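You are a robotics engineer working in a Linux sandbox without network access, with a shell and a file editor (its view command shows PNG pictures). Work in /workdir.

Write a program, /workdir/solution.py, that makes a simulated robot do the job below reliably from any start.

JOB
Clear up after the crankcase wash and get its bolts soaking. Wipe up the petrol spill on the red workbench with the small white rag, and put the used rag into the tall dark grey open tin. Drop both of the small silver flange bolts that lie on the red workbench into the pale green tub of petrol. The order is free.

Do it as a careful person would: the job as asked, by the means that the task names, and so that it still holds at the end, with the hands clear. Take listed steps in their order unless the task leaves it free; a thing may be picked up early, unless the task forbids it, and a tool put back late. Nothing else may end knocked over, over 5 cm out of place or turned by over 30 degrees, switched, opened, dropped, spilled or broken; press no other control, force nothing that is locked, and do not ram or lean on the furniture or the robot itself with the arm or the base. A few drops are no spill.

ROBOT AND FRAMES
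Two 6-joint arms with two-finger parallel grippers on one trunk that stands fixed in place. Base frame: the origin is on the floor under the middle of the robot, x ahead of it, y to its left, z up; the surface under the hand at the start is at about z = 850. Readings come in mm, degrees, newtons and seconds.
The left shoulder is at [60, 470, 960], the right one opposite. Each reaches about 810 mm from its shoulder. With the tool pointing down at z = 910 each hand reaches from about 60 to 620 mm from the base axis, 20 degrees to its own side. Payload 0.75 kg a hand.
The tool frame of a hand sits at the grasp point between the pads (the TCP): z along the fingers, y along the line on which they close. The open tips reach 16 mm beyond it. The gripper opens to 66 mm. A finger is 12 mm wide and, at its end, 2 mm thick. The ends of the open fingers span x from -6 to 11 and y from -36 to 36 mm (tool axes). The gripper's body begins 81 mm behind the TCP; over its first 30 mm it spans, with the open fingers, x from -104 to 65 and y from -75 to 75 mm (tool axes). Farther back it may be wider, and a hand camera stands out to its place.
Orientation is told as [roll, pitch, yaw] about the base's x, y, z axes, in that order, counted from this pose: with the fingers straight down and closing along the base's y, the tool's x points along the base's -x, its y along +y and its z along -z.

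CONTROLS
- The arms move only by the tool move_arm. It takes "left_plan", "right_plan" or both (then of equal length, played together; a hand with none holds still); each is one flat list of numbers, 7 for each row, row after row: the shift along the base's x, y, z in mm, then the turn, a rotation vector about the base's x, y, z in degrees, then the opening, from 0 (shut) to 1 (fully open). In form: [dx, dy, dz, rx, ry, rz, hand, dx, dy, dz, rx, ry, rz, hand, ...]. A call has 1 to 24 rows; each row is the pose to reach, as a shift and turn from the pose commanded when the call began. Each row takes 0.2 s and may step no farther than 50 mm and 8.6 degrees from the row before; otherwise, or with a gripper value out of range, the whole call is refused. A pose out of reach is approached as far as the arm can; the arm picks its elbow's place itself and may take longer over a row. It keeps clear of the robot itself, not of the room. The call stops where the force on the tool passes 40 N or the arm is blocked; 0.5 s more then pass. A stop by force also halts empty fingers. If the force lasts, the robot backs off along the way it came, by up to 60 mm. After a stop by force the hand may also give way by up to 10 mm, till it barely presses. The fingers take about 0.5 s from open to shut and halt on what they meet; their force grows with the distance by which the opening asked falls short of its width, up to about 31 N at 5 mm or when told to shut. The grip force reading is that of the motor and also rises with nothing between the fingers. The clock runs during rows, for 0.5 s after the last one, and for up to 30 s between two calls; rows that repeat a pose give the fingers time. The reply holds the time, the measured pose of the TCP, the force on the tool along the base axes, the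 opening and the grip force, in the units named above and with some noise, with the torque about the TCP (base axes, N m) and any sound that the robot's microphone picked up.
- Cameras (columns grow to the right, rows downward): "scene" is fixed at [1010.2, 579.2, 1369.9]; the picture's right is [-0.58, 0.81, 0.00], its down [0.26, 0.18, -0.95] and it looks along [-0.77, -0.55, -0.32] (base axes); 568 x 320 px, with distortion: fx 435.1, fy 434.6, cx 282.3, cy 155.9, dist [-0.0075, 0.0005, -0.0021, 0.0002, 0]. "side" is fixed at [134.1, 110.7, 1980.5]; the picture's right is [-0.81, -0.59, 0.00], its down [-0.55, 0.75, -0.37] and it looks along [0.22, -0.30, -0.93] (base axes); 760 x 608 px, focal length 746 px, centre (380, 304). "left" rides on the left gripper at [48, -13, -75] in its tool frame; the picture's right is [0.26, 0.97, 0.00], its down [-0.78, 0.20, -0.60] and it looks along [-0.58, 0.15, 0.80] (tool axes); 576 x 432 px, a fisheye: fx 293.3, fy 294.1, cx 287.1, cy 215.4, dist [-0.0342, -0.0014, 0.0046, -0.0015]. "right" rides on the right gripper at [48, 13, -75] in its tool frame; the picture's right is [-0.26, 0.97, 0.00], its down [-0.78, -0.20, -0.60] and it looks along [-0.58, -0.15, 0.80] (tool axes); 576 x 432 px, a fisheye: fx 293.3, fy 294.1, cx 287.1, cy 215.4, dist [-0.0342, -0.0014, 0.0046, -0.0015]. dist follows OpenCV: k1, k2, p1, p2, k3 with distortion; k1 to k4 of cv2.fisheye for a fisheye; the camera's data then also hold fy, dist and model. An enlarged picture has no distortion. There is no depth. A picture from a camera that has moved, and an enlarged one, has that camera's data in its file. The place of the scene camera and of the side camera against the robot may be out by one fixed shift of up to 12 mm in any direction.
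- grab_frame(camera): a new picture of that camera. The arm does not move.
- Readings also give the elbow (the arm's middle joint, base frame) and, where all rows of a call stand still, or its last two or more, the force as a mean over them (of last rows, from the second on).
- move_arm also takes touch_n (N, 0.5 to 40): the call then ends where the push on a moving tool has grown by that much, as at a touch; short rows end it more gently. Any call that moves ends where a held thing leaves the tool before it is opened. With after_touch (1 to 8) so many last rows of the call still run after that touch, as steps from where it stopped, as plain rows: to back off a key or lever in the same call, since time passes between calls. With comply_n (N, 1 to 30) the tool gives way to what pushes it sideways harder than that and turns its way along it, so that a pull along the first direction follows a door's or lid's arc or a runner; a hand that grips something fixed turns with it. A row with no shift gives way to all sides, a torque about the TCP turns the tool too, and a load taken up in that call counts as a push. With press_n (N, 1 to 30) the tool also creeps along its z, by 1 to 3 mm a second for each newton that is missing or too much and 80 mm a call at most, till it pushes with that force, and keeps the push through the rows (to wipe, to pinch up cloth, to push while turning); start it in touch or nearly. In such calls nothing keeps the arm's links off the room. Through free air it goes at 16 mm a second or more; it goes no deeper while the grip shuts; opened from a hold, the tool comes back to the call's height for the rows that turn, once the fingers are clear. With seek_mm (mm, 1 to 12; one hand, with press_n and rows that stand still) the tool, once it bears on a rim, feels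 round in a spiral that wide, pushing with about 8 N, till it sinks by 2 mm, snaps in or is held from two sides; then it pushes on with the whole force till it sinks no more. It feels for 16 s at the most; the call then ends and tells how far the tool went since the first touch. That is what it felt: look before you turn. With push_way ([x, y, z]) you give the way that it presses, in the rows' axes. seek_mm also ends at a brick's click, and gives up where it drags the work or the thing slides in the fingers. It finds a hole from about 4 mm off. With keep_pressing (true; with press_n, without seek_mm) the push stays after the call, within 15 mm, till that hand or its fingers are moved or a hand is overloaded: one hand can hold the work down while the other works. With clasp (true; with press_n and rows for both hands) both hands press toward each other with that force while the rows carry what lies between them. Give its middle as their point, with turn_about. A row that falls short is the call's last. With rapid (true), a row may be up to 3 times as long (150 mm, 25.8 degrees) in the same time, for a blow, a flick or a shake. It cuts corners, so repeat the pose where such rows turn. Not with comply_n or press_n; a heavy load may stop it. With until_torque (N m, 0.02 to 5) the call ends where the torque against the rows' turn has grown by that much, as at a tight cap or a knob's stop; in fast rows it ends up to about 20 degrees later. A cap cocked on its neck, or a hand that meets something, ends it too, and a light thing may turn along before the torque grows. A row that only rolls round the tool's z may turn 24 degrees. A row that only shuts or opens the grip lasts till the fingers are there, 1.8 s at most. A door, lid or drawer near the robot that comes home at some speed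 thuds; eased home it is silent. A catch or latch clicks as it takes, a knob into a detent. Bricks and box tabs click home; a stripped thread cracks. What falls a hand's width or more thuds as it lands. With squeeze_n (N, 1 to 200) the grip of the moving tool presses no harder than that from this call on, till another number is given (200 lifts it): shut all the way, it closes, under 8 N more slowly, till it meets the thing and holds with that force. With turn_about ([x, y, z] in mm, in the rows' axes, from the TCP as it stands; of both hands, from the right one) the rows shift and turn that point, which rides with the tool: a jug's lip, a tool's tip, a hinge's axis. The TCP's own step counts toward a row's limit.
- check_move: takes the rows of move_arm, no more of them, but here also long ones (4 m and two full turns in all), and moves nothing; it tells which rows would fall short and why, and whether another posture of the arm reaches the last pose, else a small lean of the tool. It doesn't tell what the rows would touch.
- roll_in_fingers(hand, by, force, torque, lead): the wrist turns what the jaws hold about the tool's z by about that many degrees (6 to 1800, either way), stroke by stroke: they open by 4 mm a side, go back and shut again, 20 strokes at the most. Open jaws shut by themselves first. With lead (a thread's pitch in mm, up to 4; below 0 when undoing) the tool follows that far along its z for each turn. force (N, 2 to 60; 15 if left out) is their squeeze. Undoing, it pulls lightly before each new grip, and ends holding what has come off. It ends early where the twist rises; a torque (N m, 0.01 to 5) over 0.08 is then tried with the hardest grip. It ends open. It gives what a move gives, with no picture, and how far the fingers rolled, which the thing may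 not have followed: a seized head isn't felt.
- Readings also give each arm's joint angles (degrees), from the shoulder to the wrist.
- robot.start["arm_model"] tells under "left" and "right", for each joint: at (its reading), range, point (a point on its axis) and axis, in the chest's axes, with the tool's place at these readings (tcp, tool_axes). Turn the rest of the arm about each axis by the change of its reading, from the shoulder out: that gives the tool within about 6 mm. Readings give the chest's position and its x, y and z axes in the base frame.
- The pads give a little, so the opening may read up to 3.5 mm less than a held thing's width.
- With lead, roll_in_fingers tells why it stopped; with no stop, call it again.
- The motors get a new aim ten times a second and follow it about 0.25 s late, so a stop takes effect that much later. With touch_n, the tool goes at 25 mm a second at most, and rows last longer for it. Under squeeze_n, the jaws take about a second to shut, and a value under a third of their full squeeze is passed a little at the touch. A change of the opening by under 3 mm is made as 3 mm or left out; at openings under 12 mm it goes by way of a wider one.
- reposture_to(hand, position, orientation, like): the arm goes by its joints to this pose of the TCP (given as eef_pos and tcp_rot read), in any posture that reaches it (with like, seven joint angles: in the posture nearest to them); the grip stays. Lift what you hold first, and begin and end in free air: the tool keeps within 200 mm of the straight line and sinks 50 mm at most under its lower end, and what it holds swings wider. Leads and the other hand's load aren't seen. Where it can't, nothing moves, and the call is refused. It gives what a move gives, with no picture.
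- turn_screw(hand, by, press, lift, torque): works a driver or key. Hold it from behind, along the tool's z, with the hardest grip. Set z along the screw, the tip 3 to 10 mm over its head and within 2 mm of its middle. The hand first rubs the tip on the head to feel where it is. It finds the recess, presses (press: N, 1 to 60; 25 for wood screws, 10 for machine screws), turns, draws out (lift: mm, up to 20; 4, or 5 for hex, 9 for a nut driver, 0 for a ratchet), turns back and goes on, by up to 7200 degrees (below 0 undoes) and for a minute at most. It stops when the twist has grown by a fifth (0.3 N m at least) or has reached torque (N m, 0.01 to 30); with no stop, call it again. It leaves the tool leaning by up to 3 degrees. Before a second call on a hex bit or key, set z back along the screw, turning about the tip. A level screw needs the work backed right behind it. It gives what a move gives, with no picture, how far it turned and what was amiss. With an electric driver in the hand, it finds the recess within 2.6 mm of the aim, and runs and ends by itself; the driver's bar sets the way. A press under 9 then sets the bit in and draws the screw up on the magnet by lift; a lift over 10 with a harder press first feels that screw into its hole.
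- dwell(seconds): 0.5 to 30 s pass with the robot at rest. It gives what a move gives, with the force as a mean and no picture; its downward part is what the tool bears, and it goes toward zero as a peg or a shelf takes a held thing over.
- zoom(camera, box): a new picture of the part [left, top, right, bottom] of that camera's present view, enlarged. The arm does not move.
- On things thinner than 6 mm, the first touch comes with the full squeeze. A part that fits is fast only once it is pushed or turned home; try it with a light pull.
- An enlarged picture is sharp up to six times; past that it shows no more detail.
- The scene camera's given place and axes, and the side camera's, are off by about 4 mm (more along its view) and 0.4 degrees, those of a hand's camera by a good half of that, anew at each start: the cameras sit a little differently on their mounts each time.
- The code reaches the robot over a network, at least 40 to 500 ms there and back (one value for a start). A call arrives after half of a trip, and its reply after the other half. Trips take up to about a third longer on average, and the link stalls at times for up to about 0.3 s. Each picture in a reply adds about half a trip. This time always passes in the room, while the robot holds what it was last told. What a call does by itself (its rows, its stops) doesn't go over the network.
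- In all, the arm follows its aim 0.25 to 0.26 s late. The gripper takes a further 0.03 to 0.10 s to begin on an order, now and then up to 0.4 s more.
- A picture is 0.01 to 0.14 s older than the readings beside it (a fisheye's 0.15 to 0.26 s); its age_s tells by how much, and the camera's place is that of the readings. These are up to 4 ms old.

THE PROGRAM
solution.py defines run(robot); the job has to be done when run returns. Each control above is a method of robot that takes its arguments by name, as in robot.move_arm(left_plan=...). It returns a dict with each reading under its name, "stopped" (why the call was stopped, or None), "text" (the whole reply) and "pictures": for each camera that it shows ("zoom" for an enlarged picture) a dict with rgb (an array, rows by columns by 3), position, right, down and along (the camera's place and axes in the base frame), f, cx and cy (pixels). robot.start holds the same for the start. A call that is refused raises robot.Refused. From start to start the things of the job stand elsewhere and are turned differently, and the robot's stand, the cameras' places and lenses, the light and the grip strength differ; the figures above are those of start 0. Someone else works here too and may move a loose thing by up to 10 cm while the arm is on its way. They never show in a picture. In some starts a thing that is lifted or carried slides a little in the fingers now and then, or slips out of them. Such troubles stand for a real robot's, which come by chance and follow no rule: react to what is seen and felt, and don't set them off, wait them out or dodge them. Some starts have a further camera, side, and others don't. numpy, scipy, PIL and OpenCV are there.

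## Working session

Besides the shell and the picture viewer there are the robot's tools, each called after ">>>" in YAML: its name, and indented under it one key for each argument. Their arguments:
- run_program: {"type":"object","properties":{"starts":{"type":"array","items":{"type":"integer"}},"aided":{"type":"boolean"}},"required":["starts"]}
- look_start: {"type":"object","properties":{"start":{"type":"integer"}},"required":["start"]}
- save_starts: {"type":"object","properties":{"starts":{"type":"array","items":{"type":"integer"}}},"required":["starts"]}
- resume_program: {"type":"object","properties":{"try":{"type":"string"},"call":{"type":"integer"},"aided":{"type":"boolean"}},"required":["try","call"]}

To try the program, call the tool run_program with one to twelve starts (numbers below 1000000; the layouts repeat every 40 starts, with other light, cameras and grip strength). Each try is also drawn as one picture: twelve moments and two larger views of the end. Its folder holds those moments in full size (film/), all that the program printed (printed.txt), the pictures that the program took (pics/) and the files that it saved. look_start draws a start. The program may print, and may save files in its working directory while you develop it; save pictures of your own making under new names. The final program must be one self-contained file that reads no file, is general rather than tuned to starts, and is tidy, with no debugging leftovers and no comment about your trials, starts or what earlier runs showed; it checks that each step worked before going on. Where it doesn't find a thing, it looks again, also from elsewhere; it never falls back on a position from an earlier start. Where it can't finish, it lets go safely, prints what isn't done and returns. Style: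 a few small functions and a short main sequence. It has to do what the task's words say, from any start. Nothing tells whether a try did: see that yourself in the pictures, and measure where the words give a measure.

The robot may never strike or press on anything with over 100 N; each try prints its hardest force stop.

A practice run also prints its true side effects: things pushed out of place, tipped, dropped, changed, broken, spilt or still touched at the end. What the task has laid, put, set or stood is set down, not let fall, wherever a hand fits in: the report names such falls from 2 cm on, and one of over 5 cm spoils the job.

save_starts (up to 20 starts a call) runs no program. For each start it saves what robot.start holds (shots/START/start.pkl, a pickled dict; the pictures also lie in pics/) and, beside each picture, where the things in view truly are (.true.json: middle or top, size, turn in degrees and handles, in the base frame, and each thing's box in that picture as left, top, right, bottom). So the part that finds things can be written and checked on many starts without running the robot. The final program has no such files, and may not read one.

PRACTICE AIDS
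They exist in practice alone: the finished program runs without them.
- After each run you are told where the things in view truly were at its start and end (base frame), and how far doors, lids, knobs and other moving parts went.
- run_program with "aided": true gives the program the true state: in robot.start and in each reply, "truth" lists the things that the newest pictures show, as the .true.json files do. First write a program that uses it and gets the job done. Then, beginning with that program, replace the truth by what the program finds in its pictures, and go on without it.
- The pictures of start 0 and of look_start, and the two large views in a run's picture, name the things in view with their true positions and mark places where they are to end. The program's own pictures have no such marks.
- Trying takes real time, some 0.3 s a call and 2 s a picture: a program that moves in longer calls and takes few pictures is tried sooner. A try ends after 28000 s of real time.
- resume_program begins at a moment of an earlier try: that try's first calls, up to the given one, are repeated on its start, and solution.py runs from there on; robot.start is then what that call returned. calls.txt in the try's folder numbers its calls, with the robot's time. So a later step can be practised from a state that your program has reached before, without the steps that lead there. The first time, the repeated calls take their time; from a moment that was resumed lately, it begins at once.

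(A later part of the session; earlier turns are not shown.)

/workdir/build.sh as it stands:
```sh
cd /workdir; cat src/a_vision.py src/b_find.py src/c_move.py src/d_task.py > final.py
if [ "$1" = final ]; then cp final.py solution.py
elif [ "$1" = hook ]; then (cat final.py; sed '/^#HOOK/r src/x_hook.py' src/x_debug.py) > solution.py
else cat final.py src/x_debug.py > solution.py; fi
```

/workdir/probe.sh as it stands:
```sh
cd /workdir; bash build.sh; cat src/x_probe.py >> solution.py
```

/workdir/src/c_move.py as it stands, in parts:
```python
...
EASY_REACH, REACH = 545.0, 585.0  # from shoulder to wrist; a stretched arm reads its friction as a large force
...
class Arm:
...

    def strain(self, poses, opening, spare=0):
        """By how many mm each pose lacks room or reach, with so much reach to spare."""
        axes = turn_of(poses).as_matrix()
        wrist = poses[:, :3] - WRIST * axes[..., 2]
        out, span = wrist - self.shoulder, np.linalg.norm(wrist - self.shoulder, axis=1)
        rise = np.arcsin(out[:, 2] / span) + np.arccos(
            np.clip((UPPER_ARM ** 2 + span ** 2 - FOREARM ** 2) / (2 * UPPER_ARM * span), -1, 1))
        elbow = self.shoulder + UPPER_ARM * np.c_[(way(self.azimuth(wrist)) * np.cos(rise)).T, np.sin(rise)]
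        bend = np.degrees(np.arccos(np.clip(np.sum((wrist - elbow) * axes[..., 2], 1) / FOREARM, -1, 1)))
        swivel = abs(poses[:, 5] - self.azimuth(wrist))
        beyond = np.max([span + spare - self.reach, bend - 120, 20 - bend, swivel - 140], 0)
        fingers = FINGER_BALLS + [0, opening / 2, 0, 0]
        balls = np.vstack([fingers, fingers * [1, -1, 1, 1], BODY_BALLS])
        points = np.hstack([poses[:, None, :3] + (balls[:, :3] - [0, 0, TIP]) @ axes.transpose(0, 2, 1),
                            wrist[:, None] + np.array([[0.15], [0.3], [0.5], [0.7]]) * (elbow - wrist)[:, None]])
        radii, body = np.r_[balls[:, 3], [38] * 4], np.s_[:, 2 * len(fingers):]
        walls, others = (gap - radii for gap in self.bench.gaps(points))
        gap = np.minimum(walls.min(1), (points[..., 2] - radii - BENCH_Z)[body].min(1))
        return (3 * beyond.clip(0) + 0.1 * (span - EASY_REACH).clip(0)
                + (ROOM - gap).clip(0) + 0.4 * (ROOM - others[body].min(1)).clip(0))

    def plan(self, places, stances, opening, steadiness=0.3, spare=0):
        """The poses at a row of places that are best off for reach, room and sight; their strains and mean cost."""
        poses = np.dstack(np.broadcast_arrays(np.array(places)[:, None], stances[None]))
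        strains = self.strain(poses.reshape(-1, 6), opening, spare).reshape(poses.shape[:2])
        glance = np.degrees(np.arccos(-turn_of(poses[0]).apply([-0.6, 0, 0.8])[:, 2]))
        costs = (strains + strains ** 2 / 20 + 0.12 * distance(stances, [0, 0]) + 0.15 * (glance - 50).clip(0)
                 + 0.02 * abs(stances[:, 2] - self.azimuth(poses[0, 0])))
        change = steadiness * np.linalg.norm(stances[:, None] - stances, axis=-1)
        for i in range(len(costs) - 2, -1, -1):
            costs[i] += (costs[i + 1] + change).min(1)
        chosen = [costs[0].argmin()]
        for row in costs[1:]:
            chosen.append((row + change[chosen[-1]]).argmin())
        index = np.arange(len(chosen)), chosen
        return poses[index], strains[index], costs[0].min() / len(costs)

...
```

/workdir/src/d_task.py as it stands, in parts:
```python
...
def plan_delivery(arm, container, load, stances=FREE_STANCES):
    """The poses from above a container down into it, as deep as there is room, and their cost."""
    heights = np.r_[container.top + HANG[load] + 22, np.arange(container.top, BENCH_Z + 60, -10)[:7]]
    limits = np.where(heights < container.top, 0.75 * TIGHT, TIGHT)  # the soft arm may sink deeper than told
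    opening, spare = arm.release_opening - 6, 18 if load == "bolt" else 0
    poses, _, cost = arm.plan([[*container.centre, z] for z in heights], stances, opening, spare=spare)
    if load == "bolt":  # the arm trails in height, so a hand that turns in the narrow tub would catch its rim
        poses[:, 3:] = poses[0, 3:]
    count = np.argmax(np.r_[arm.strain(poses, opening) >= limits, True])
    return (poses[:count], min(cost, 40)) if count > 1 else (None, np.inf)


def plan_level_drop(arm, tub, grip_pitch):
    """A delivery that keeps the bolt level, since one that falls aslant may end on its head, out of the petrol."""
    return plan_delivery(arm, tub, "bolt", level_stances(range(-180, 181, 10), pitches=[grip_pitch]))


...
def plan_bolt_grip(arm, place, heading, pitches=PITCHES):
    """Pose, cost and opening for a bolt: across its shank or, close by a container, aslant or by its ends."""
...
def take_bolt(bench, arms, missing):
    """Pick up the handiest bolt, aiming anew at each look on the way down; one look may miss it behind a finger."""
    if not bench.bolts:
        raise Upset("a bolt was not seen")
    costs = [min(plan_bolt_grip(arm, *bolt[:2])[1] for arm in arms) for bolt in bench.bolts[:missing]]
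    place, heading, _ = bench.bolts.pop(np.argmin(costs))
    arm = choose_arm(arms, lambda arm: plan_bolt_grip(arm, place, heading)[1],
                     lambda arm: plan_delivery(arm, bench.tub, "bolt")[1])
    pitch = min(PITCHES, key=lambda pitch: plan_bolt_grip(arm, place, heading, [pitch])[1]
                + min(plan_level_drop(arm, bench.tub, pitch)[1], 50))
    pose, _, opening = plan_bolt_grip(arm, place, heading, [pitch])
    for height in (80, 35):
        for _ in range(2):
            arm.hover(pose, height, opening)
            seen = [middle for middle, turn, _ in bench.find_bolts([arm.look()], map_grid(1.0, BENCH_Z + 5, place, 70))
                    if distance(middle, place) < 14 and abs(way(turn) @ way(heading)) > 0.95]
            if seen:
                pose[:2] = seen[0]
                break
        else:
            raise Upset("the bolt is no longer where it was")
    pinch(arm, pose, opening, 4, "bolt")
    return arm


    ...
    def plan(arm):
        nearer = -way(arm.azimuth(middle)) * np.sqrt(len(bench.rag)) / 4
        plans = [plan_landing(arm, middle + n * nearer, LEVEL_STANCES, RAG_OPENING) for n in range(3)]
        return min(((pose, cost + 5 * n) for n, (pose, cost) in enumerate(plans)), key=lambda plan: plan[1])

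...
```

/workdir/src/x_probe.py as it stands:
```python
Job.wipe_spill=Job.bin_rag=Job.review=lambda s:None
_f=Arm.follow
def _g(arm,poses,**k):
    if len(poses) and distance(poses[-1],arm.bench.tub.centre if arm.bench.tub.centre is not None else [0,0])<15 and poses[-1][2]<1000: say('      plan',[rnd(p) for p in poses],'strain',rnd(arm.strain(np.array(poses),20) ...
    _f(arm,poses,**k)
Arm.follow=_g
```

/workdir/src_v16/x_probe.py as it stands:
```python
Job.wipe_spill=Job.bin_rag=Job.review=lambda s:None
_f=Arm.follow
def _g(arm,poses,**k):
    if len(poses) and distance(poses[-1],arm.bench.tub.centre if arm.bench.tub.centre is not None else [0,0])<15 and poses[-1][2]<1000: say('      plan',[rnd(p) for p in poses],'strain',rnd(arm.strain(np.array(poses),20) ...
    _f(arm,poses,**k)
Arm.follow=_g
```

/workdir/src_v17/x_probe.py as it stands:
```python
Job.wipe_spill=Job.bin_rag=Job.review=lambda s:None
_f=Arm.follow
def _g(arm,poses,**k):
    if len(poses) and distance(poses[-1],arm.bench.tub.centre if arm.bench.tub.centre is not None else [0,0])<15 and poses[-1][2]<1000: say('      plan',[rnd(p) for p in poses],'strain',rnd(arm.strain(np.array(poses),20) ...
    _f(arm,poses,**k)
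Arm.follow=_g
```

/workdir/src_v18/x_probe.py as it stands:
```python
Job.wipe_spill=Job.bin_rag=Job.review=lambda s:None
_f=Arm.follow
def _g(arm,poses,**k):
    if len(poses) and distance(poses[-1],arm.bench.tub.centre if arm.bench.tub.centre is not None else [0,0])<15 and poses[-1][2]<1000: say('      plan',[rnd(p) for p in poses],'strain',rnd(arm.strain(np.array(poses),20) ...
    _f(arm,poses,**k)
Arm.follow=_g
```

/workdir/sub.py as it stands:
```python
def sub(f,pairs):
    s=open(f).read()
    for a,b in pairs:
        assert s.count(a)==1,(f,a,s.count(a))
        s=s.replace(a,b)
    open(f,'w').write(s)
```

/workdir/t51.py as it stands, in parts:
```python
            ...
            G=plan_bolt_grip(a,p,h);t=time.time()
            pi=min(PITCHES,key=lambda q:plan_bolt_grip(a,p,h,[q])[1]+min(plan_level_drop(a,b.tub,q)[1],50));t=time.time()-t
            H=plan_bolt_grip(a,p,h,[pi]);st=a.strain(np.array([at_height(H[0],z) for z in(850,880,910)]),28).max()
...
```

```bash
cd /workdir; cat > e.py <<'E'
from sub import sub
sub('src/c_move.py',[('''    def strain(self, poses, opening, spare=0):
        """By how many mm each pose lacks room or reach, with so much reach to spare."""''','''    def strain(self, poses, opening, reach=REACH):
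        """By how many mm each pose lacks reach or room."""'''),
('span + spare - self.reach','span - min(reach, self.reach)'),
('steadiness=0.3, spare=0):','steadiness=0.3, reach=REACH):'),('opening, spare).reshape','opening, reach).reshape')])
sub('src/d_task.py',[('''    opening, spare = arm.release_opening - 6, 18 if load == "bolt" else 0
    poses, _, cost = arm.plan([[*container.centre, z] for z in heights], stances, opening, spare=spare)
    if load == "bolt":  # the arm trails in height, so a hand that turns in the narrow tub would catch its rim
        poses[:, 3:] = poses[0, 3:]
    count = np.argmax(np.r_[arm.strain(poses, opening) >= limits, True])
''','''    care = dict(steadiness=99, reach=REACH - 18) if load == "bolt" else {}  # else a finger may catch the tub's rim
    poses, strains, cost = arm.plan([[*container.centre, z] for z in heights], stances, arm.release_opening - 6, **care)
    count = np.argmax(np.r_[strains >= limits, True])
'''),
('''key=lambda pitch: plan_bolt_grip(arm, place, heading, [pitch])[1]
                + min(plan_level_drop(arm, bench.tub, pitch)[1], 50))''','''key=lambda pitch: 2 * plan_bolt_grip(arm, place, heading, [pitch])[1]
                + min(plan_level_drop(arm, bench.tub, pitch)[1], 60))''')])
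sub('t51.py',[('lambda q:plan_bolt_grip(a,p,h,[q])[1]+min(plan_level_drop(a,b.tub,q)[1],50)','lambda q:2*plan_bolt_grip(a,p,h,[q])[1]+min(plan_level_drop(a,b.tub,q)[1],60)')])
E
python3 e.py; bash build.sh final; python3 t51.py; awk 'length>120' solution.py
```

```text
0 r g-5(c1)>-30(c6 s0) z925 p-30 r0 s2 L555 c18 || r g0(c1)>35(c5 s1) z925 p35 r0 s2 L564 c18
1 l g0(c1)>-10(c1 s0) z915 p-10 r-0 s2 L568 c6 || l g-5(c5)>-10(c5 s3) z915 p-10 r-0 s2 L568 c6
2 l g-15(c4)>-10(c4 s3) z915 p-10 r-0 s0 L467 c4 || l g35(c9)>30(c10 s3) z925 p30 r-0 s0 L545 c12
3 l g15(c3)>15(c3 s0) z915 p15 r0 s0 L479 c4 || l g0(c1)>0(c1 s0) z915 p0 r0 s0 L434 c2
4 l g0(c0)>0(c0 s0) z915 p0 r0 s0 L427 c2 || l g-10(c3)>-10(c3 s1) z915 p-10 r-0 s0 L394 c4
5 l g0(c0)>0(c0 s0) z915 p0 r0 s0 L417 c2 || l g0(c1)>0(c1 s0) z915 p0 r0 s0 L417 c2
6 l g0(c1)>0(c1 s0) z915 p0 r0 s0 L421 c2 || l g-0(c1)>0(c1 s0) z915 p0 r0 s0 L421 c2
7 l g0(c0)>-5(c1 s0) z915 p-5 r-0 s2 L566 c4 || r g0(c1)>35(c5 s0) z925 p35 r0 s2 L566 c18
8 l g0(c0)>0(c0 s0) z915 p0 r0 s0 L487 c2 || l g0(c0)>0(c0 s0) z915 p0 r0 s0 L487 c2
9 l g15(c4)>-5(c5 s3) z915 p-5 r-0 s0 L509 c3 || l g-5(c2)>0(c2 s0) z915 p0 r0 s0 L526 c2
10 l g-15(c7)>-15(c7 s4) z915 p-15 r-0 s0 L442 c7 || r g-5(c1)>-5(c1 s0) FREE z935 p-48 r0 s10 L556 c40
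11 r g0(c1)>0(c1 s0) FREE z935 p-48 r0 s11 L559 c40 || l g5(c1)>5(c1 s1) z915 p5 r0 s0 L487 c2
12 l g0(c1)>0(c1 s0) z915 p0 r0 s0 L377 c2 || l g-20(c4)>-15(c4 s2) z915 p-15 r-0 s0 L330 c6
13 l g5(c4)>0(c5 s5) z915 p0 r0 s0 L544 c2 || r g0(c2)>30(c5 s0) z925 p30 r0 s2 L567 c15
14 l g0(c0)>0(c0 s0) z915 p0 r0 s0 L413 c2 || l g0(c2)>0(c2 s0) z915 p0 r0 s0 L413 c2
15 l g0(c2)>0(c2 s2) z915 p0 r0 s0 L544 c2 || l g-35(c10)>35(c10 s3) z925 p35 r-0 s1 L549 c16
16 l g-5(c2)>-15(c3 s0) z915 p-15 r-0 s2 L565 c7 || l g0(c6)>-15(c7 s4) z915 p-15 r-0 s2 L565 c7
17 l g40(c29)>30(c30 s4) z925 p30 r0 s0 L479 c11 || l g25(c3)>20(c3 s1) z915 p20 r0 s0 L456 c6
18 l g0(c2)>0(c2 s0) z915 p0 r0 s0 L382 c2 || l g-20(c4)>-15(c6 s3) z915 p-15 r-0 s0 L334 c6
19 l g0(c2)>0(c2 s0) z915 p0 r0 s0 L491 c2 || r g0(c0)>40(c10 s10) z925 p40 r0 s3 L566 c23
20 l g0(c2)>0(c2 s0) z915 p0 r0 s0 L492 c2 || l g-15(c3)>0(c4 s1) z915 p0 r0 s0 L492 c2
21 l g0(c1)>0(c1 s0) z915 p0 r0 s2 L561 c2 || l g30(c6)>-15(c7 s4) z915 p-15 r-0 s0 L508 c6
22 r g0(c0)>30(c4 s0) z925 p30 r0 s1 L555 c14 || r g0(c1)>-25(c5 s0) z925 p-25 r0 s1 L554 c13
23 l g-5(c2)>0(c2 s1) z915 p0 r0 s0 L499 c2 || l g0(c1)>0(c1 s0) z915 p0 r0 s0 L499 c2
24 r g-10(c5)>-10(c5 s2) z915 p-10 r-0 s1 L558 c5 || r g0(c1)>-10(c2 s0) z915 p-10 r-0 s1 L558 c5
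25 r g0(c0)>-35(c11 s8) z935 p-35 r-0 s4 L559 c24 || r g0(c2)>-35(c9 s0) z935 p-35 r-0 s4 L559 c24
26 r g0(c2)>-20(c5 s0) z925 p-20 r0 s1 L556 c10 || r g0(c1)>-20(c4 s0) z925 p-20 r0 s1 L556 c10
27 l g-5(c2)>0(c2 s1) z915 p0 r0 s0 L479 c2 || r g0(c0)>0(c0 s0) FREE none
28 l g0(c1)>0(c1 s0) z915 p0 r0 s0 L425 c2 || l g0(c2)>0(c2 s0) z915 p0 r0 s0 L425 c2
29 l g-10(c3)>-5(c3 s3) z915 p-5 r-0 s1 L555 c3 || l g-35(c12)>-35(c12 s4) z935 p-35 r-0 s4 L444 c24
30 r g0(c0)>-30(c6 s0) z925 p-30 r-0 s2 L559 c18 || r g0(c1)>35(c6 s1) z925 p35 r0 s2 L565 c18
31 l g35(c11)>35(c11 s4) z925 p35 r0 s1 L548 c16 || r g0(c0)>-40(c10 s3) z935 p-40 r0 s6 L556 c31
32 l g0(c1)>-20(c4 s0) z925 p-20 r-0 s1 L557 c10 || r g0(c2)>-35(c9 s0) z935 p-35 r-0 s4 L560 c24
33 r g-10(c3)>-35(c9 s0) z935 p-35 r0 s5 L571 c31 || l g-20(c6)>-15(c6 s4) z915 p-15 r-0 s0 L515 c6
34 l g-10(c2)>-5(c3 s2) z915 p-5 r-0 s1 L552 c3 || l g30(c10)>30(c10 s4) z925 p30 r-0 s0 L545 c13
35 l g20(c3)>20(c3 s0) z915 p20 r0 s0 L453 c6 || l g0(c0)>0(c0 s0) z915 p0 r0 s0 L398 c2
36 l g0(c1)>0(c1 s0) z915 p0 r0 s0 L387 c2 || l g0(c1)>0(c1 s0) z915 p0 r0 s0 L387 c2
37 l g0(c1)>0(c1 s0) z915 p0 r0 s0 L461 c2 || l g0(c1)>0(c1 s0) z915 p0 r0 s0 L461 c2
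38 l g35(c10)>35(c10 s3) z925 p35 r-0 s1 L545 c15 || r g0(c1)>-35(c8 s0) z935 p-35 r-0 s4 L558 c24
39 r g0(c0)>25(c3 s0) z915 p25 r0 s2 L568 c13 || r g0(c1)>25(c4 s0) z915 p25 r0 s2 L568 c13
0.055220842361450195
```

```bash
cd /workdir; bash probe.sh
```

```text
(no output)
```

>>> run_program:
  starts: [1000,1007,1013,1019,1022,1025,1030,1031,1032,1033,1038,1039]
  aided: true

```text
start 1000: the program ran to its end; ended at 156 s after 91 calls; force stops 0; side effects: none; picture: runs/036_start1000/film.png
truly, at the start (base frame, mm): white rag middle [590.0, -119.0, 850.0], its own corners [[651.0, -162.0, 851.0], [627.0, -82.0, 850.0], [548.0, -85.0, 850.0], [530.0, -140.0, 850.0]], 100% lying open; waste petrol tin middle [420.0, -363.0, 925.0], turned 2.0 degrees; short flange bolt middle [417.0, -61.0, 857.0], turned -116.0 degrees; pale green tub middle [338.0, 88.0, 893.0], turned -176.0 degrees; medium flange bolt middle [316.0, -250.0, 856.0], turned -153.0 degrees; lid middle [520.0, 470.0, 1065.0], turned 90.0 degrees; motor oil bottle middle [520.0, 470.0, 961.0], turned 90.0 degrees; measuring jug middle [530.0, 310.0, 922.0], turned -70.0 degrees; air valve middle [462.0, -501.0, 976.0], turned to 0.0 degrees (shut 0.0, open 90.0); degreaser spray trigger middle [520.0, 124.0, 1075.0], turned to -0.0 degrees (shut 0.0, open 20.0); degreaser spray middle [520.0, 160.0, 985.0], turned 90.0 degrees
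truly, at the end (base frame, mm): white rag middle [590.0, -119.0, 850.0], its own corners [[651.0, -162.0, 851.0], [627.0, -82.0, 850.0], [548.0, -85.0, 850.0], [530.0, -140.0, 850.0]], 100% lying open; waste petrol tin middle [420.0, -363.0, 925.0], turned 2.0 degrees; short flange bolt middle [324.0, 84.0, 858.0], turned -83.0 degrees; pale green tub middle [338.0, 88.0, 893.0], turned -176.0 degrees; medium flange bolt middle [348.0, 98.0, 860.0], turned 147.0 degrees; lid middle [520.0, 470.0, 1065.0], turned 90.0 degrees; air valve middle [462.0, -501.0, 976.0], turned to 0.0 degrees (shut 0.0, open 90.0); motor oil bottle middle [520.0, 470.0, 961.0], turned 90.0 degrees; measuring jug middle [530.0, 310.0, 922.0], turned -70.0 degrees; degreaser spray trigger middle [520.0, 124.0, 1075.0], turned to -0.0 degrees (shut 0.0, open 20.0); degreaser spray middle [520.0, 160.0, 985.0], turned 90.0 degrees
truly, parts that move: air valve turns from 0 (shut) to 90 (open) degrees: 0 at the start, 0 to 0 on the way, 0 at the end; degreaser spray trigger turns from 0 (shut) to 20 (open) degrees: -0 at the start, -0 to -0 on the way, -0 at the end
Not done: the spill is not wiped up; the rag is not in the tin.

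start 1007: the program ran to its end; ended at 178 s after 98 calls; force stops 0; side effects: none; picture: runs/036_start1007/film.png
truly, at the start (base frame, mm): white rag middle [640.0, -119.0, 850.0], its own corners [[701.0, -162.0, 851.0], [677.0, -82.0, 850.0], [598.0, -85.0, 850.0], [580.0, -140.0, 850.0]], 100% lying open; waste petrol tin middle [470.0, -290.0, 925.0], turned -89.0 degrees; short flange bolt middle [251.0, 17.0, 857.0], turned 111.0 degrees; pale green tub middle [402.0, 60.0, 893.0], turned 53.0 degrees; medium flange bolt middle [288.0, -206.0, 856.0], turned -86.0 degrees; lid middle [570.0, 470.0, 1065.0], turned 90.0 degrees; motor oil bottle middle [570.0, 470.0, 961.0], turned 90.0 degrees; measuring jug middle [580.0, 310.0, 922.0], turned -70.0 degrees; air valve middle [512.0, -501.0, 976.0], turned to 0.0 degrees (shut 0.0, open 90.0)
truly, at the end (base frame, mm): white rag middle [640.0, -119.0, 850.0], its own corners [[701.0, -162.0, 851.0], [677.0, -82.0, 850.0], [598.0, -85.0, 850.0], [580.0, -140.0, 850.0]], 100% lying open; waste petrol tin middle [470.0, -290.0, 925.0], turned -89.0 degrees; short flange bolt middle [416.0, 83.0, 860.0], turned 145.0 degrees; pale green tub middle [402.0, 60.0, 893.0], turned 53.0 degrees; medium flange bolt middle [396.0, 62.0, 860.0], turned 64.0 degrees; air valve middle [512.0, -501.0, 976.0], turned to 0.0 degrees (shut 0.0, open 90.0); lid middle [570.0, 470.0, 1065.0], turned 90.0 degrees; motor oil bottle middle [570.0, 470.0, 961.0], turned 90.0 degrees; measuring jug middle [580.0, 310.0, 922.0], turned -70.0 degrees; degreaser spray trigger middle [570.0, 124.0, 1075.0], turned to -0.0 degrees (shut 0.0, open 20.0)
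truly, parts that move: air valve turns from 0 (shut) to 90 (open) degrees: 0 at the start, 0 to 0 on the way, 0 at the end; degreaser spray trigger turns from 0 (shut) to 20 (open) degrees: -0 at the start, -0 to -0 on the way, -0 at the end
Not done: the spill is not wiped up; the rag is not in the tin.

start 1013: the program ran to its end; ended at 184 s after 99 calls; force stops 0; side effects: none; picture: runs/036_start1013/film.png
truly, at the start (base frame, mm): white rag middle [640.0, -119.0, 850.0], its own corners [[701.0, -163.0, 851.0], [677.0, -82.0, 850.0], [598.0, -85.0, 850.0], [579.0, -141.0, 850.0]], 100% lying open; waste petrol tin middle [420.0, -396.0, 925.0], turned 94.0 degrees; short flange bolt middle [272.0, -41.0, 857.0], turned -115.0 degrees; pale green tub middle [344.0, 70.0, 893.0], turned 143.0 degrees; medium flange bolt middle [310.0, -188.0, 856.0], turned 141.0 degrees; lid middle [570.0, 470.0, 1065.0], turned 90.0 degrees; motor oil bottle middle [570.0, 470.0, 961.0], turned 90.0 degrees; measuring jug middle [580.0, 310.0, 922.0], turned -70.0 degrees; air valve middle [512.0, -501.0, 976.0], turned to 0.0 degrees (shut 0.0, open 90.0)
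truly, at the end (base frame, mm): white rag middle [640.0, -119.0, 850.0], its own corners [[701.0, -163.0, 851.0], [677.0, -82.0, 850.0], [598.0, -85.0, 850.0], [579.0, -141.0, 850.0]], 100% lying open; waste petrol tin middle [420.0, -396.0, 925.0], turned 94.0 degrees; short flange bolt middle [361.0, 78.0, 857.0], turned -59.0 degrees; pale green tub middle [344.0, 70.0, 893.0], turned 143.0 degrees; medium flange bolt middle [330.0, 70.0, 857.0], turned 91.0 degrees; air valve middle [512.0, -501.0, 976.0], turned to 0.0 degrees (shut 0.0, open 90.0); lid middle [570.0, 470.0, 1065.0], turned 90.0 degrees; motor oil bottle middle [570.0, 470.0, 961.0], turned 90.0 degrees; measuring jug middle [580.0, 310.0, 922.0], turned -70.0 degrees
truly, parts that move: air valve turns from 0 (shut) to 90 (open) degrees: 0 at the start, 0 to 0 on the way, 0 at the end; degreaser spray trigger turns from 0 (shut) to 20 (open) degrees: -0 at the start, -0 to -0 on the way, -0 at the end
Not done: the spill is not wiped up; the rag is not in the tin.

start 1019: the program ran to its end; ended at 185 s after 94 calls; force stops 0; side effects: none; picture: runs/036_start1019/film.png
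truly, at the start (base frame, mm): white rag middle [590.0, -119.0, 850.0], its own corners [[651.0, -162.0, 851.0], [627.0, -82.0, 850.0], [548.0, -85.0, 850.0], [530.0, -140.0, 850.0]], 100% lying open; waste petrol tin middle [413.0, -365.0, 925.0], turned 92.0 degrees; short flange bolt middle [208.0, 34.0, 857.0], turned -148.0 degrees; pale green tub middle [316.0, 123.0, 893.0], turned -30.0 degrees; medium flange bolt middle [268.0, -236.0, 856.0], turned 43.0 degrees; lid middle [520.0, 470.0, 1065.0], turned 90.0 degrees; motor oil bottle middle [520.0, 470.0, 961.0], turned 90.0 degrees; air valve middle [462.0, -501.0, 976.0], turned to 0.0 degrees (shut 0.0, open 90.0); measuring jug middle [530.0, 310.0, 922.0], turned -70.0 degrees; degreaser spray trigger middle [520.0, 124.0, 1075.0], turned to -0.0 degrees (shut 0.0, open 20.0); degreaser spray middle [520.0, 160.0, 985.0], turned 90.0 degrees
truly, at the end (base frame, mm): white rag middle [590.0, -119.0, 850.0], its own corners [[651.0, -162.0, 851.0], [627.0, -82.0, 850.0], [548.0, -85.0, 850.0], [530.0, -140.0, 850.0]], 100% lying open; waste petrol tin middle [413.0, -365.0, 925.0], turned 92.0 degrees; short flange bolt middle [311.0, 98.0, 858.0], turned -51.0 degrees; pale green tub middle [316.0, 123.0, 893.0], turned -30.0 degrees; medium flange bolt middle [324.0, 118.0, 858.0], turned -87.0 degrees; lid middle [520.0, 470.0, 1065.0], turned 90.0 degrees; air valve middle [462.0, -501.0, 976.0], turned to 0.0 degrees (shut 0.0, open 90.0); motor oil bottle middle [520.0, 470.0, 961.0], turned 90.0 degrees; measuring jug middle [530.0, 310.0, 922.0], turned -70.0 degrees; degreaser spray trigger middle [520.0, 124.0, 1075.0], turned to -0.0 degrees (shut 0.0, open 20.0); degreaser spray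 middle [520.0, 160.0, 985.0], turned 90.0 degrees
truly, parts that move: air valve turns from 0 (shut) to 90 (open) degrees: 0 at the start, 0 to 0 on the way, 0 at the end; degreaser spray trigger turns from 0 (shut) to 20 (open) degrees: -0 at the start, -0 to -0 on the way, -0 at the end
Not done: the spill is not wiped up; the rag is not in the tin.

start 1022: the program ran to its end; ended at 189 s after 95 calls; force stops 0; side effects: none; picture: runs/036_start1022/film.png
truly, at the start (base frame, mm): white rag middle [690.0, -169.0, 850.0], its own corners [[751.0, -212.0, 851.0], [727.0, -132.0, 850.0], [648.0, -135.0, 850.0], [630.0, -190.0, 850.0]], 100% lying open; waste petrol tin middle [535.0, -341.0, 925.0], turned -83.0 degrees; short flange bolt middle [339.0, -186.0, 857.0], turned -137.0 degrees; pale green tub middle [391.0, 33.0, 893.0], turned -54.0 degrees; medium flange bolt middle [438.0, -113.0, 856.0], turned -163.0 degrees; lid middle [620.0, 420.0, 1065.0], turned 90.0 degrees; motor oil bottle middle [620.0, 420.0, 961.0], turned 90.0 degrees; air valve middle [562.0, -551.0, 976.0], turned to 0.0 degrees (shut 0.0, open 90.0)
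truly, at the end (base frame, mm): white rag middle [690.0, -169.0, 850.0], its own corners [[751.0, -212.0, 851.0], [727.0, -132.0, 850.0], [648.0, -135.0, 850.0], [630.0, -190.0, 850.0]], 100% lying open; waste petrol tin middle [535.0, -341.0, 925.0], turned -83.0 degrees; short flange bolt middle [382.0, 52.0, 857.0], turned 67.0 degrees; pale green tub middle [391.0, 33.0, 893.0], turned -54.0 degrees; medium flange bolt middle [385.0, 24.0, 860.0], turned -112.0 degrees; air valve middle [562.0, -551.0, 976.0], turned to 0.0 degrees (shut 0.0, open 90.0); lid middle [620.0, 420.0, 1065.0], turned 90.0 degrees; motor oil bottle middle [620.0, 420.0, 961.0], turned 90.0 degrees
truly, parts that move: air valve turns from 0 (shut) to 90 (open) degrees: 0 at the start, 0 to 0 on the way, 0 at the end; degreaser spray trigger turns from 0 (shut) to 20 (open) degrees: -0 at the start, -0 to -0 on the way, -0 at the end
Not done: the spill is not wiped up; the rag is not in the tin.

start 1025: the program ran to its end; ended at 161 s after 94 calls; force stops 0; side effects: none; picture: runs/036_start1025/film.png
truly, at the start (base frame, mm): white rag middle [640.0, -119.0, 850.0], its own corners [[701.0, -162.0, 851.0], [677.0, -82.0, 850.0], [598.0, -85.0, 850.0], [580.0, -140.0, 850.0]], 100% lying open; waste petrol tin middle [452.0, -301.0, 925.0], turned 24.0 degrees; short flange bolt middle [350.0, -163.0, 857.0], turned 38.0 degrees; pale green tub middle [433.0, 58.0, 893.0], turned -44.0 degrees; medium flange bolt middle [295.0, -183.0, 856.0], turned -39.0 degrees; lid middle [570.0, 470.0, 1065.0], turned 90.0 degrees; motor oil bottle middle [570.0, 470.0, 961.0], turned 90.0 degrees; air valve middle [512.0, -501.0, 976.0], turned to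 0.0 degrees (shut 0.0, open 90.0); measuring jug middle [580.0, 310.0, 922.0], turned -70.0 degrees; degreaser spray trigger middle [570.0, 124.0, 1075.0], turned to -0.0 degrees (shut 0.0, open 20.0)
truly, at the end (base frame, mm): white rag middle [640.0, -119.0, 850.0], its own corners [[701.0, -162.0, 851.0], [677.0, -82.0, 850.0], [598.0, -85.0, 850.0], [580.0, -140.0, 850.0]], 100% lying open; waste petrol tin middle [452.0, -301.0, 925.0], turned 24.0 degrees; short flange bolt middle [458.0, 62.0, 857.0], turned 78.0 degrees; pale green tub middle [433.0, 59.0, 893.0], turned -44.0 degrees; medium flange bolt middle [429.0, 60.0, 860.0], turned 77.0 degrees; air valve middle [512.0, -501.0, 976.0], turned to 0.0 degrees (shut 0.0, open 90.0); lid middle [570.0, 470.0, 1065.0], turned 90.0 degrees; motor oil bottle middle [570.0, 470.0, 961.0], turned 90.0 degrees; measuring jug middle [580.0, 310.0, 922.0], turned -70.0 degrees; degreaser spray trigger middle [570.0, 124.0, 1075.0], turned to -0.0 degrees (shut 0.0, open 20.0)
truly, parts that move: air valve turns from 0 (shut) to 90 (open) degrees: 0 at the start, 0 to 0 on the way, 0 at the end; degreaser spray trigger turns from 0 (shut) to 20 (open) degrees: -0 at the start, -0 to -0 on the way, -0 at the end
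Not done: the spill is not wiped up; the rag is not in the tin.

start 1030: the program ran to its end; ended at 185 s after 96 calls; force stops 0; side effects: none; picture: runs/036_start1030/film.png
truly, at the start (base frame, mm): white rag middle [690.0, -169.0, 850.0], its own corners [[751.0, -212.0, 851.0], [727.0, -132.0, 850.0], [648.0, -135.0, 850.0], [630.0, -190.0, 850.0]], 100% lying open; waste petrol tin middle [520.0, -334.0, 925.0], turned 4.0 degrees; short flange bolt middle [382.0, -170.0, 857.0], turned 29.0 degrees; pale green tub middle [499.0, -22.0, 893.0], turned -39.0 degrees; medium flange bolt middle [310.0, -86.0, 856.0], turned -67.0 degrees; lid middle [620.0, 420.0, 1065.0], turned 90.0 degrees; motor oil bottle middle [620.0, 420.0, 961.0], turned 90.0 degrees; air valve middle [562.0, -551.0, 976.0], turned to 0.0 degrees (shut 0.0, open 90.0)
truly, at the end (base frame, mm): white rag middle [690.0, -169.0, 850.0], its own corners [[751.0, -212.0, 851.0], [727.0, -132.0, 850.0], [648.0, -135.0, 850.0], [630.0, -190.0, 850.0]], 100% lying open; waste petrol tin middle [520.0, -334.0, 925.0], turned 4.0 degrees; short flange bolt middle [514.0, -13.0, 860.0], turned 43.0 degrees; pale green tub middle [499.0, -22.0, 893.0], turned -39.0 degrees; medium flange bolt middle [484.0, -15.0, 857.0], turned 130.0 degrees; air valve middle [562.0, -551.0, 976.0], turned to 0.0 degrees (shut 0.0, open 90.0); lid middle [620.0, 420.0, 1065.0], turned 90.0 degrees; motor oil bottle middle [620.0, 420.0, 961.0], turned 90.0 degrees
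truly, parts that move: air valve turns from 0 (shut) to 90 (open) degrees: 0 at the start, 0 to 0 on the way, 0 at the end; degreaser spray trigger turns from 0 (shut) to 20 (open) degrees: -0 at the start, -0 to -0 on the way, -0 at the end
Not done: the spill is not wiped up; the rag is not in the tin.

start 1031: the program ran to its end; ended at 201 s after 99 calls; force stops 0; side effects: none; picture: runs/036_start1031/film.png
truly, at the start (base frame, mm): white rag middle [690.0, -169.0, 850.0], its own corners [[751.0, -213.0, 851.0], [727.0, -132.0, 850.0], [648.0, -135.0, 850.0], [629.0, -191.0, 850.0]], 100% lying open; waste petrol tin middle [396.0, -417.0, 925.0], turned 82.0 degrees; short flange bolt middle [308.0, -115.0, 857.0], turned -3.0 degrees; pale green tub middle [399.0, 100.0, 893.0], turned 24.0 degrees; medium flange bolt middle [330.0, -194.0, 856.0], turned 62.0 degrees; lid middle [620.0, 420.0, 1065.0], turned 90.0 degrees; motor oil bottle middle [620.0, 420.0, 961.0], turned 90.0 degrees; air valve middle [562.0, -551.0, 976.0], turned to 0.0 degrees (shut 0.0, open 90.0)
truly, at the end (base frame, mm): white rag middle [690.0, -169.0, 850.0], its own corners [[751.0, -213.0, 851.0], [727.0, -132.0, 850.0], [648.0, -135.0, 850.0], [629.0, -191.0, 850.0]], 100% lying open; waste petrol tin middle [396.0, -417.0, 925.0], turned 82.0 degrees; short flange bolt middle [387.0, 86.0, 860.0], turned -104.0 degrees; pale green tub middle [399.0, 100.0, 893.0], turned 24.0 degrees; medium flange bolt middle [398.0, 119.0, 858.0], turned 108.0 degrees; lid middle [620.0, 420.0, 1065.0], turned 90.0 degrees; air valve middle [562.0, -551.0, 976.0], turned to 0.0 degrees (shut 0.0, open 90.0); motor oil bottle middle [620.0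, 420.0, 961.0], turned 90.0 degrees
truly, parts that move: air valve turns from 0 (shut) to 90 (open) degrees: 0 at the start, 0 to 0 on the way, 0 at the end; degreaser spray trigger turns from 0 (shut) to 20 (open) degrees: -0 at the start, -0 to -0 on the way, -0 at the end
Not done: the spill is not wiped up; the rag is not in the tin.

start 1032: the program ran to its end; ended at 184 s after 96 calls; force stops 0; side effects: none; picture: runs/036_start1032/film.png
truly, at the start (base frame, mm): white rag middle [640.0, -119.0, 850.0], its own corners [[701.0, -163.0, 851.0], [677.0, -82.0, 850.0], [598.0, -85.0, 850.0], [579.0, -141.0, 850.0]], 100% lying open; waste petrol tin middle [460.0, -296.0, 925.0], turned -3.0 degrees; short flange bolt middle [274.0, 48.0, 857.0], turned 70.0 degrees; pale green tub middle [458.0, 42.0, 893.0], turned 89.0 degrees; medium flange bolt middle [337.0, -195.0, 856.0], turned 124.0 degrees; lid middle [570.0, 470.0, 1065.0], turned 90.0 degrees; motor oil bottle middle [570.0, 470.0, 961.0], turned 90.0 degrees; measuring jug middle [580.0, 310.0, 922.0], turned -70.0 degrees; air valve middle [512.0, -501.0, 976.0], turned to 0.0 degrees (shut 0.0, open 90.0)
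truly, at the end (base frame, mm): white rag middle [640.0, -119.0, 850.0], its own corners [[701.0, -163.0, 851.0], [677.0, -82.0, 850.0], [598.0, -85.0, 850.0], [579.0, -141.0, 850.0]], 100% lying open; waste petrol tin middle [460.0, -296.0, 925.0], turned -3.0 degrees; short flange bolt middle [445.0, 46.0, 860.0], turned 126.0 degrees; pale green tub middle [458.0, 42.0, 893.0], turned 89.0 degrees; medium flange bolt middle [466.0, 68.0, 860.0], turned -1.0 degrees; air valve middle [512.0, -501.0, 976.0], turned to 0.0 degrees (shut 0.0, open 90.0); lid middle [570.0, 470.0, 1065.0], turned 90.0 degrees; motor oil bottle middle [570.0, 470.0, 961.0], turned 90.0 degrees; measuring jug middle [580.0, 310.0, 922.0], turned -70.0 degrees; degreaser spray trigger middle [570.0, 123.0, 1075.0], turned to -0.0 degrees (shut 0.0, open 20.0)
truly, parts that move: air valve turns from 0 (shut) to 90 (open) degrees: 0 at the start, 0 to 0 on the way, 0 at the end; degreaser spray trigger turns from 0 (shut) to 20 (open) degrees: -0 at the start, -0 to -0 on the way, -0 at the end
Not done: the spill is not wiped up; the rag is not in the tin.

start 1033: the program ran to its end; ended at 206 s after 94 calls; force stops 0; side effects: none; picture: runs/036_start1033/film.png
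truly, at the start (base frame, mm): white rag middle [690.0, -169.0, 850.0], its own corners [[751.0, -213.0, 851.0], [727.0, -132.0, 850.0], [648.0, -135.0, 850.0], [629.0, -191.0, 850.0]], 100% lying open; waste petrol tin middle [415.0, -383.0, 925.0], turned 75.0 degrees; short flange bolt middle [388.0, -6.0, 857.0], turned 111.0 degrees; pale green tub middle [411.0, 89.0, 893.0], turned 13.0 degrees; medium flange bolt middle [347.0, -79.0, 856.0], turned -35.0 degrees; lid middle [620.0, 420.0, 1065.0], turned 90.0 degrees; motor oil bottle middle [620.0, 420.0, 961.0], turned 90.0 degrees
truly, at the end (base frame, mm): white rag middle [690.0, -169.0, 850.0], its own corners [[751.0, -213.0, 851.0], [727.0, -132.0, 850.0], [648.0, -135.0, 850.0], [629.0, -191.0, 850.0]], 100% lying open; waste petrol tin middle [415.0, -383.0, 925.0], turned 75.0 degrees; short flange bolt middle [391.0, 81.0, 860.0], turned -155.0 degrees; pale green tub middle [411.0, 89.0, 893.0], turned 13.0 degrees; medium flange bolt middle [428.0, 85.0, 860.0], turned -65.0 degrees; air valve middle [562.0, -551.0, 976.0], turned to 0.0 degrees (shut 0.0, open 90.0); lid middle [620.0, 420.0, 1065.0], turned 90.0 degrees; motor oil bottle middle [620.0, 420.0, 961.0], turned 90.0 degrees
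truly, parts that move: air valve turns from 0 (shut) to 90 (open) degrees: 0 at the start, 0 to 0 on the way, 0 at the end; degreaser spray trigger turns from 0 (shut) to 20 (open) degrees: -0 at the start, -0 to -0 on the way, -0 at the end
Not done: the spill is not wiped up; the rag is not in the tin.

start 1038: the program ran to its end; ended at 180 s after 92 calls; force stops 0; side effects: none; picture: runs/036_start1038/film.png
truly, at the start (base frame, mm): white rag middle [640.0, -119.0, 850.0], its own corners [[701.0, -163.0, 851.0], [677.0, -82.0, 850.0], [598.0, -85.0, 850.0], [579.0, -141.0, 850.0]], 100% lying open; waste petrol tin middle [411.0, -332.0, 925.0], turned -79.0 degrees; short flange bolt middle [458.0, -68.0, 857.0], turned 91.0 degrees; pale green tub middle [315.0, 124.0, 893.0], turned 71.0 degrees; medium flange bolt middle [315.0, -68.0, 856.0], turned -150.0 degrees; lid middle [570.0, 470.0, 1065.0], turned 90.0 degrees; motor oil bottle middle [570.0, 470.0, 961.0], turned 90.0 degrees; measuring jug middle [580.0, 310.0, 922.0], turned -70.0 degrees; air valve middle [512.0, -501.0, 976.0], turned to 0.0 degrees (shut 0.0, open 90.0)
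truly, at the end (base frame, mm): white rag middle [640.0, -119.0, 850.0], its own corners [[701.0, -163.0, 851.0], [677.0, -82.0, 850.0], [598.0, -85.0, 850.0], [579.0, -141.0, 850.0]], 100% lying open; waste petrol tin middle [411.0, -332.0, 925.0], turned -79.0 degrees; short flange bolt middle [299.0, 144.0, 860.0], turned 63.0 degrees; pale green tub middle [315.0, 124.0, 893.0], turned 71.0 degrees; medium flange bolt middle [323.0, 117.0, 857.0], turned -115.0 degrees; lid middle [570.0, 470.0, 1065.0], turned 90.0 degrees; air valve middle [512.0, -501.0, 976.0], turned to 0.0 degrees (shut 0.0, open 90.0); motor oil bottle middle [570.0, 470.0, 961.0], turned 90.0 degrees; measuring jug middle [580.0, 310.0, 922.0], turned -70.0 degrees; degreaser spray trigger middle [570.0, 123.0, 1075.0], turned to -0.0 degrees (shut 0.0, open 20.0)
truly, parts that move: air valve turns from 0 (shut) to 90 (open) degrees: 0 at the start, 0 to 0 on the way, 0 at the end; degreaser spray trigger turns from 0 (shut) to 20 (open) degrees: -0 at the start, -0 to -0 on the way, -0 at the end
Not done: the spill is not wiped up; the rag is not in the tin.

start 1039: the program ran to its end; ended at 177 s after 94 calls; force stops 0; side effects: none; picture: runs/036_start1039/film.png
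truly, at the start (base frame, mm): white rag middle [640.0, -169.0, 850.0], its own corners [[701.0, -213.0, 851.0], [677.0, -132.0, 850.0], [598.0, -135.0, 850.0], [579.0, -191.0, 850.0]], 100% lying open; waste petrol tin middle [480.0, -395.0, 925.0], turned 1.0 degrees; short flange bolt middle [335.0, -176.0, 857.0], turned 22.0 degrees; pale green tub middle [404.0, 19.0, 893.0], turned 137.0 degrees; medium flange bolt middle [295.0, -98.0, 856.0], turned -60.0 degrees; lid middle [570.0, 420.0, 1065.0], turned 90.0 degrees; motor oil bottle middle [570.0, 420.0, 961.0], turned 90.0 degrees; air valve middle [512.0, -551.0, 976.0], turned to 0.0 degrees (shut 0.0, open 90.0); measuring jug middle [580.0, 260.0, 922.0], turned -70.0 degrees
truly, at the end (base frame, mm): white rag middle [640.0, -169.0, 850.0], its own corners [[701.0, -213.0, 851.0], [677.0, -132.0, 850.0], [598.0, -135.0, 850.0], [579.0, -191.0, 850.0]], 100% lying open; waste petrol tin middle [480.0, -395.0, 925.0], turned 1.0 degrees; short flange bolt middle [400.0, 14.0, 872.0], turned 94.0 degrees; pale green tub middle [404.0, 19.0, 893.0], turned 137.0 degrees; medium flange bolt middle [410.0, 27.0, 857.0], turned 132.0 degrees; lid middle [570.0, 420.0, 1065.0], turned 90.0 degrees; air valve middle [512.0, -551.0, 976.0], turned to 0.0 degrees (shut 0.0, open 90.0); motor oil bottle middle [570.0, 420.0, 961.0], turned 90.0 degrees; measuring jug middle [580.0, 260.0, 922.0], turned -70.0 degrees
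truly, parts that move: air valve turns from 0 (shut) to 90 (open) degrees: 0 at the start, 0 to 0 on the way, 0 at the end; degreaser spray trigger turns from 0 (shut) to 20 (open) degrees: -0 at the start, -0 to -0 on the way, -0 at the end
Not done: the spill is not wiped up; the rag is not in the tin.
```

```bash
cd /workdir && cat build.sh && ls && ls runs | tail -30
```

```text
cd /workdir; cat src/a_vision.py src/b_find.py src/c_move.py src/d_task.py > final.py
if [ "$1" = final ]; then cp final.py solution.py
elif [ "$1" = hook ]; then (cat final.py; sed '/^#HOOK/r src/x_hook.py' src/x_debug.py) > solution.py
else cat final.py src/x_debug.py > solution.py; fi
build.sh
e.py
exp_head.py
fake.py
final.py
geo.py
last.sh
lg.py
mont.py
off.py
pics
probe.py
probe.sh
probe_tail.py
replay.py
runs
shots
showlog.py
solution.py
solution_021.py
solution_026.py
solution_027.py
solution_030.py
spillcheck.py
src
src_v11
src_v12
src_v13
src_v14
src_v15
src_v16
src_v17
src_v18
start0
sub.py
sumlog.sh
t1.py
t10.py
t11.py
t12.py
t13.py
t14.py
t15.py
t16.py
t17.py
t18.py
t19.py
t2.py
t20.py
t21.py
t22.py
t23.py
t24.py
t25.py
t26.py
t27.py
t28.py
t29.py
t3.py
t30.py
t31.py
t32.py
t33.py
t34.py
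t35.py
t36.py
t37.py
t4.py
t40.py
t41.py
t42.py
t43.py
t44.py
t45.py
t46.py
t47.py
t48.py
t49.py
t5.py
t50.py
t51.py
t52.py
t6.py
t7.py
t8.py
t9.py
truth.py
v
wet.pkl
032_start22
032_start976022
033_start161
033_start39
033_start411030
033_start440030
033_start491615
033_start69
033_start71649
033_start777006
033_start82
033_start976022
034_start14
034_start22
034_start25
034_start28
034_start30
034_start39
036_start1000
036_start1007
036_start1013
036_start1019
036_start1022
036_start1025
036_start1030
036_start1031
036_start1032
036_start1033
036_start1038
036_start1039
```

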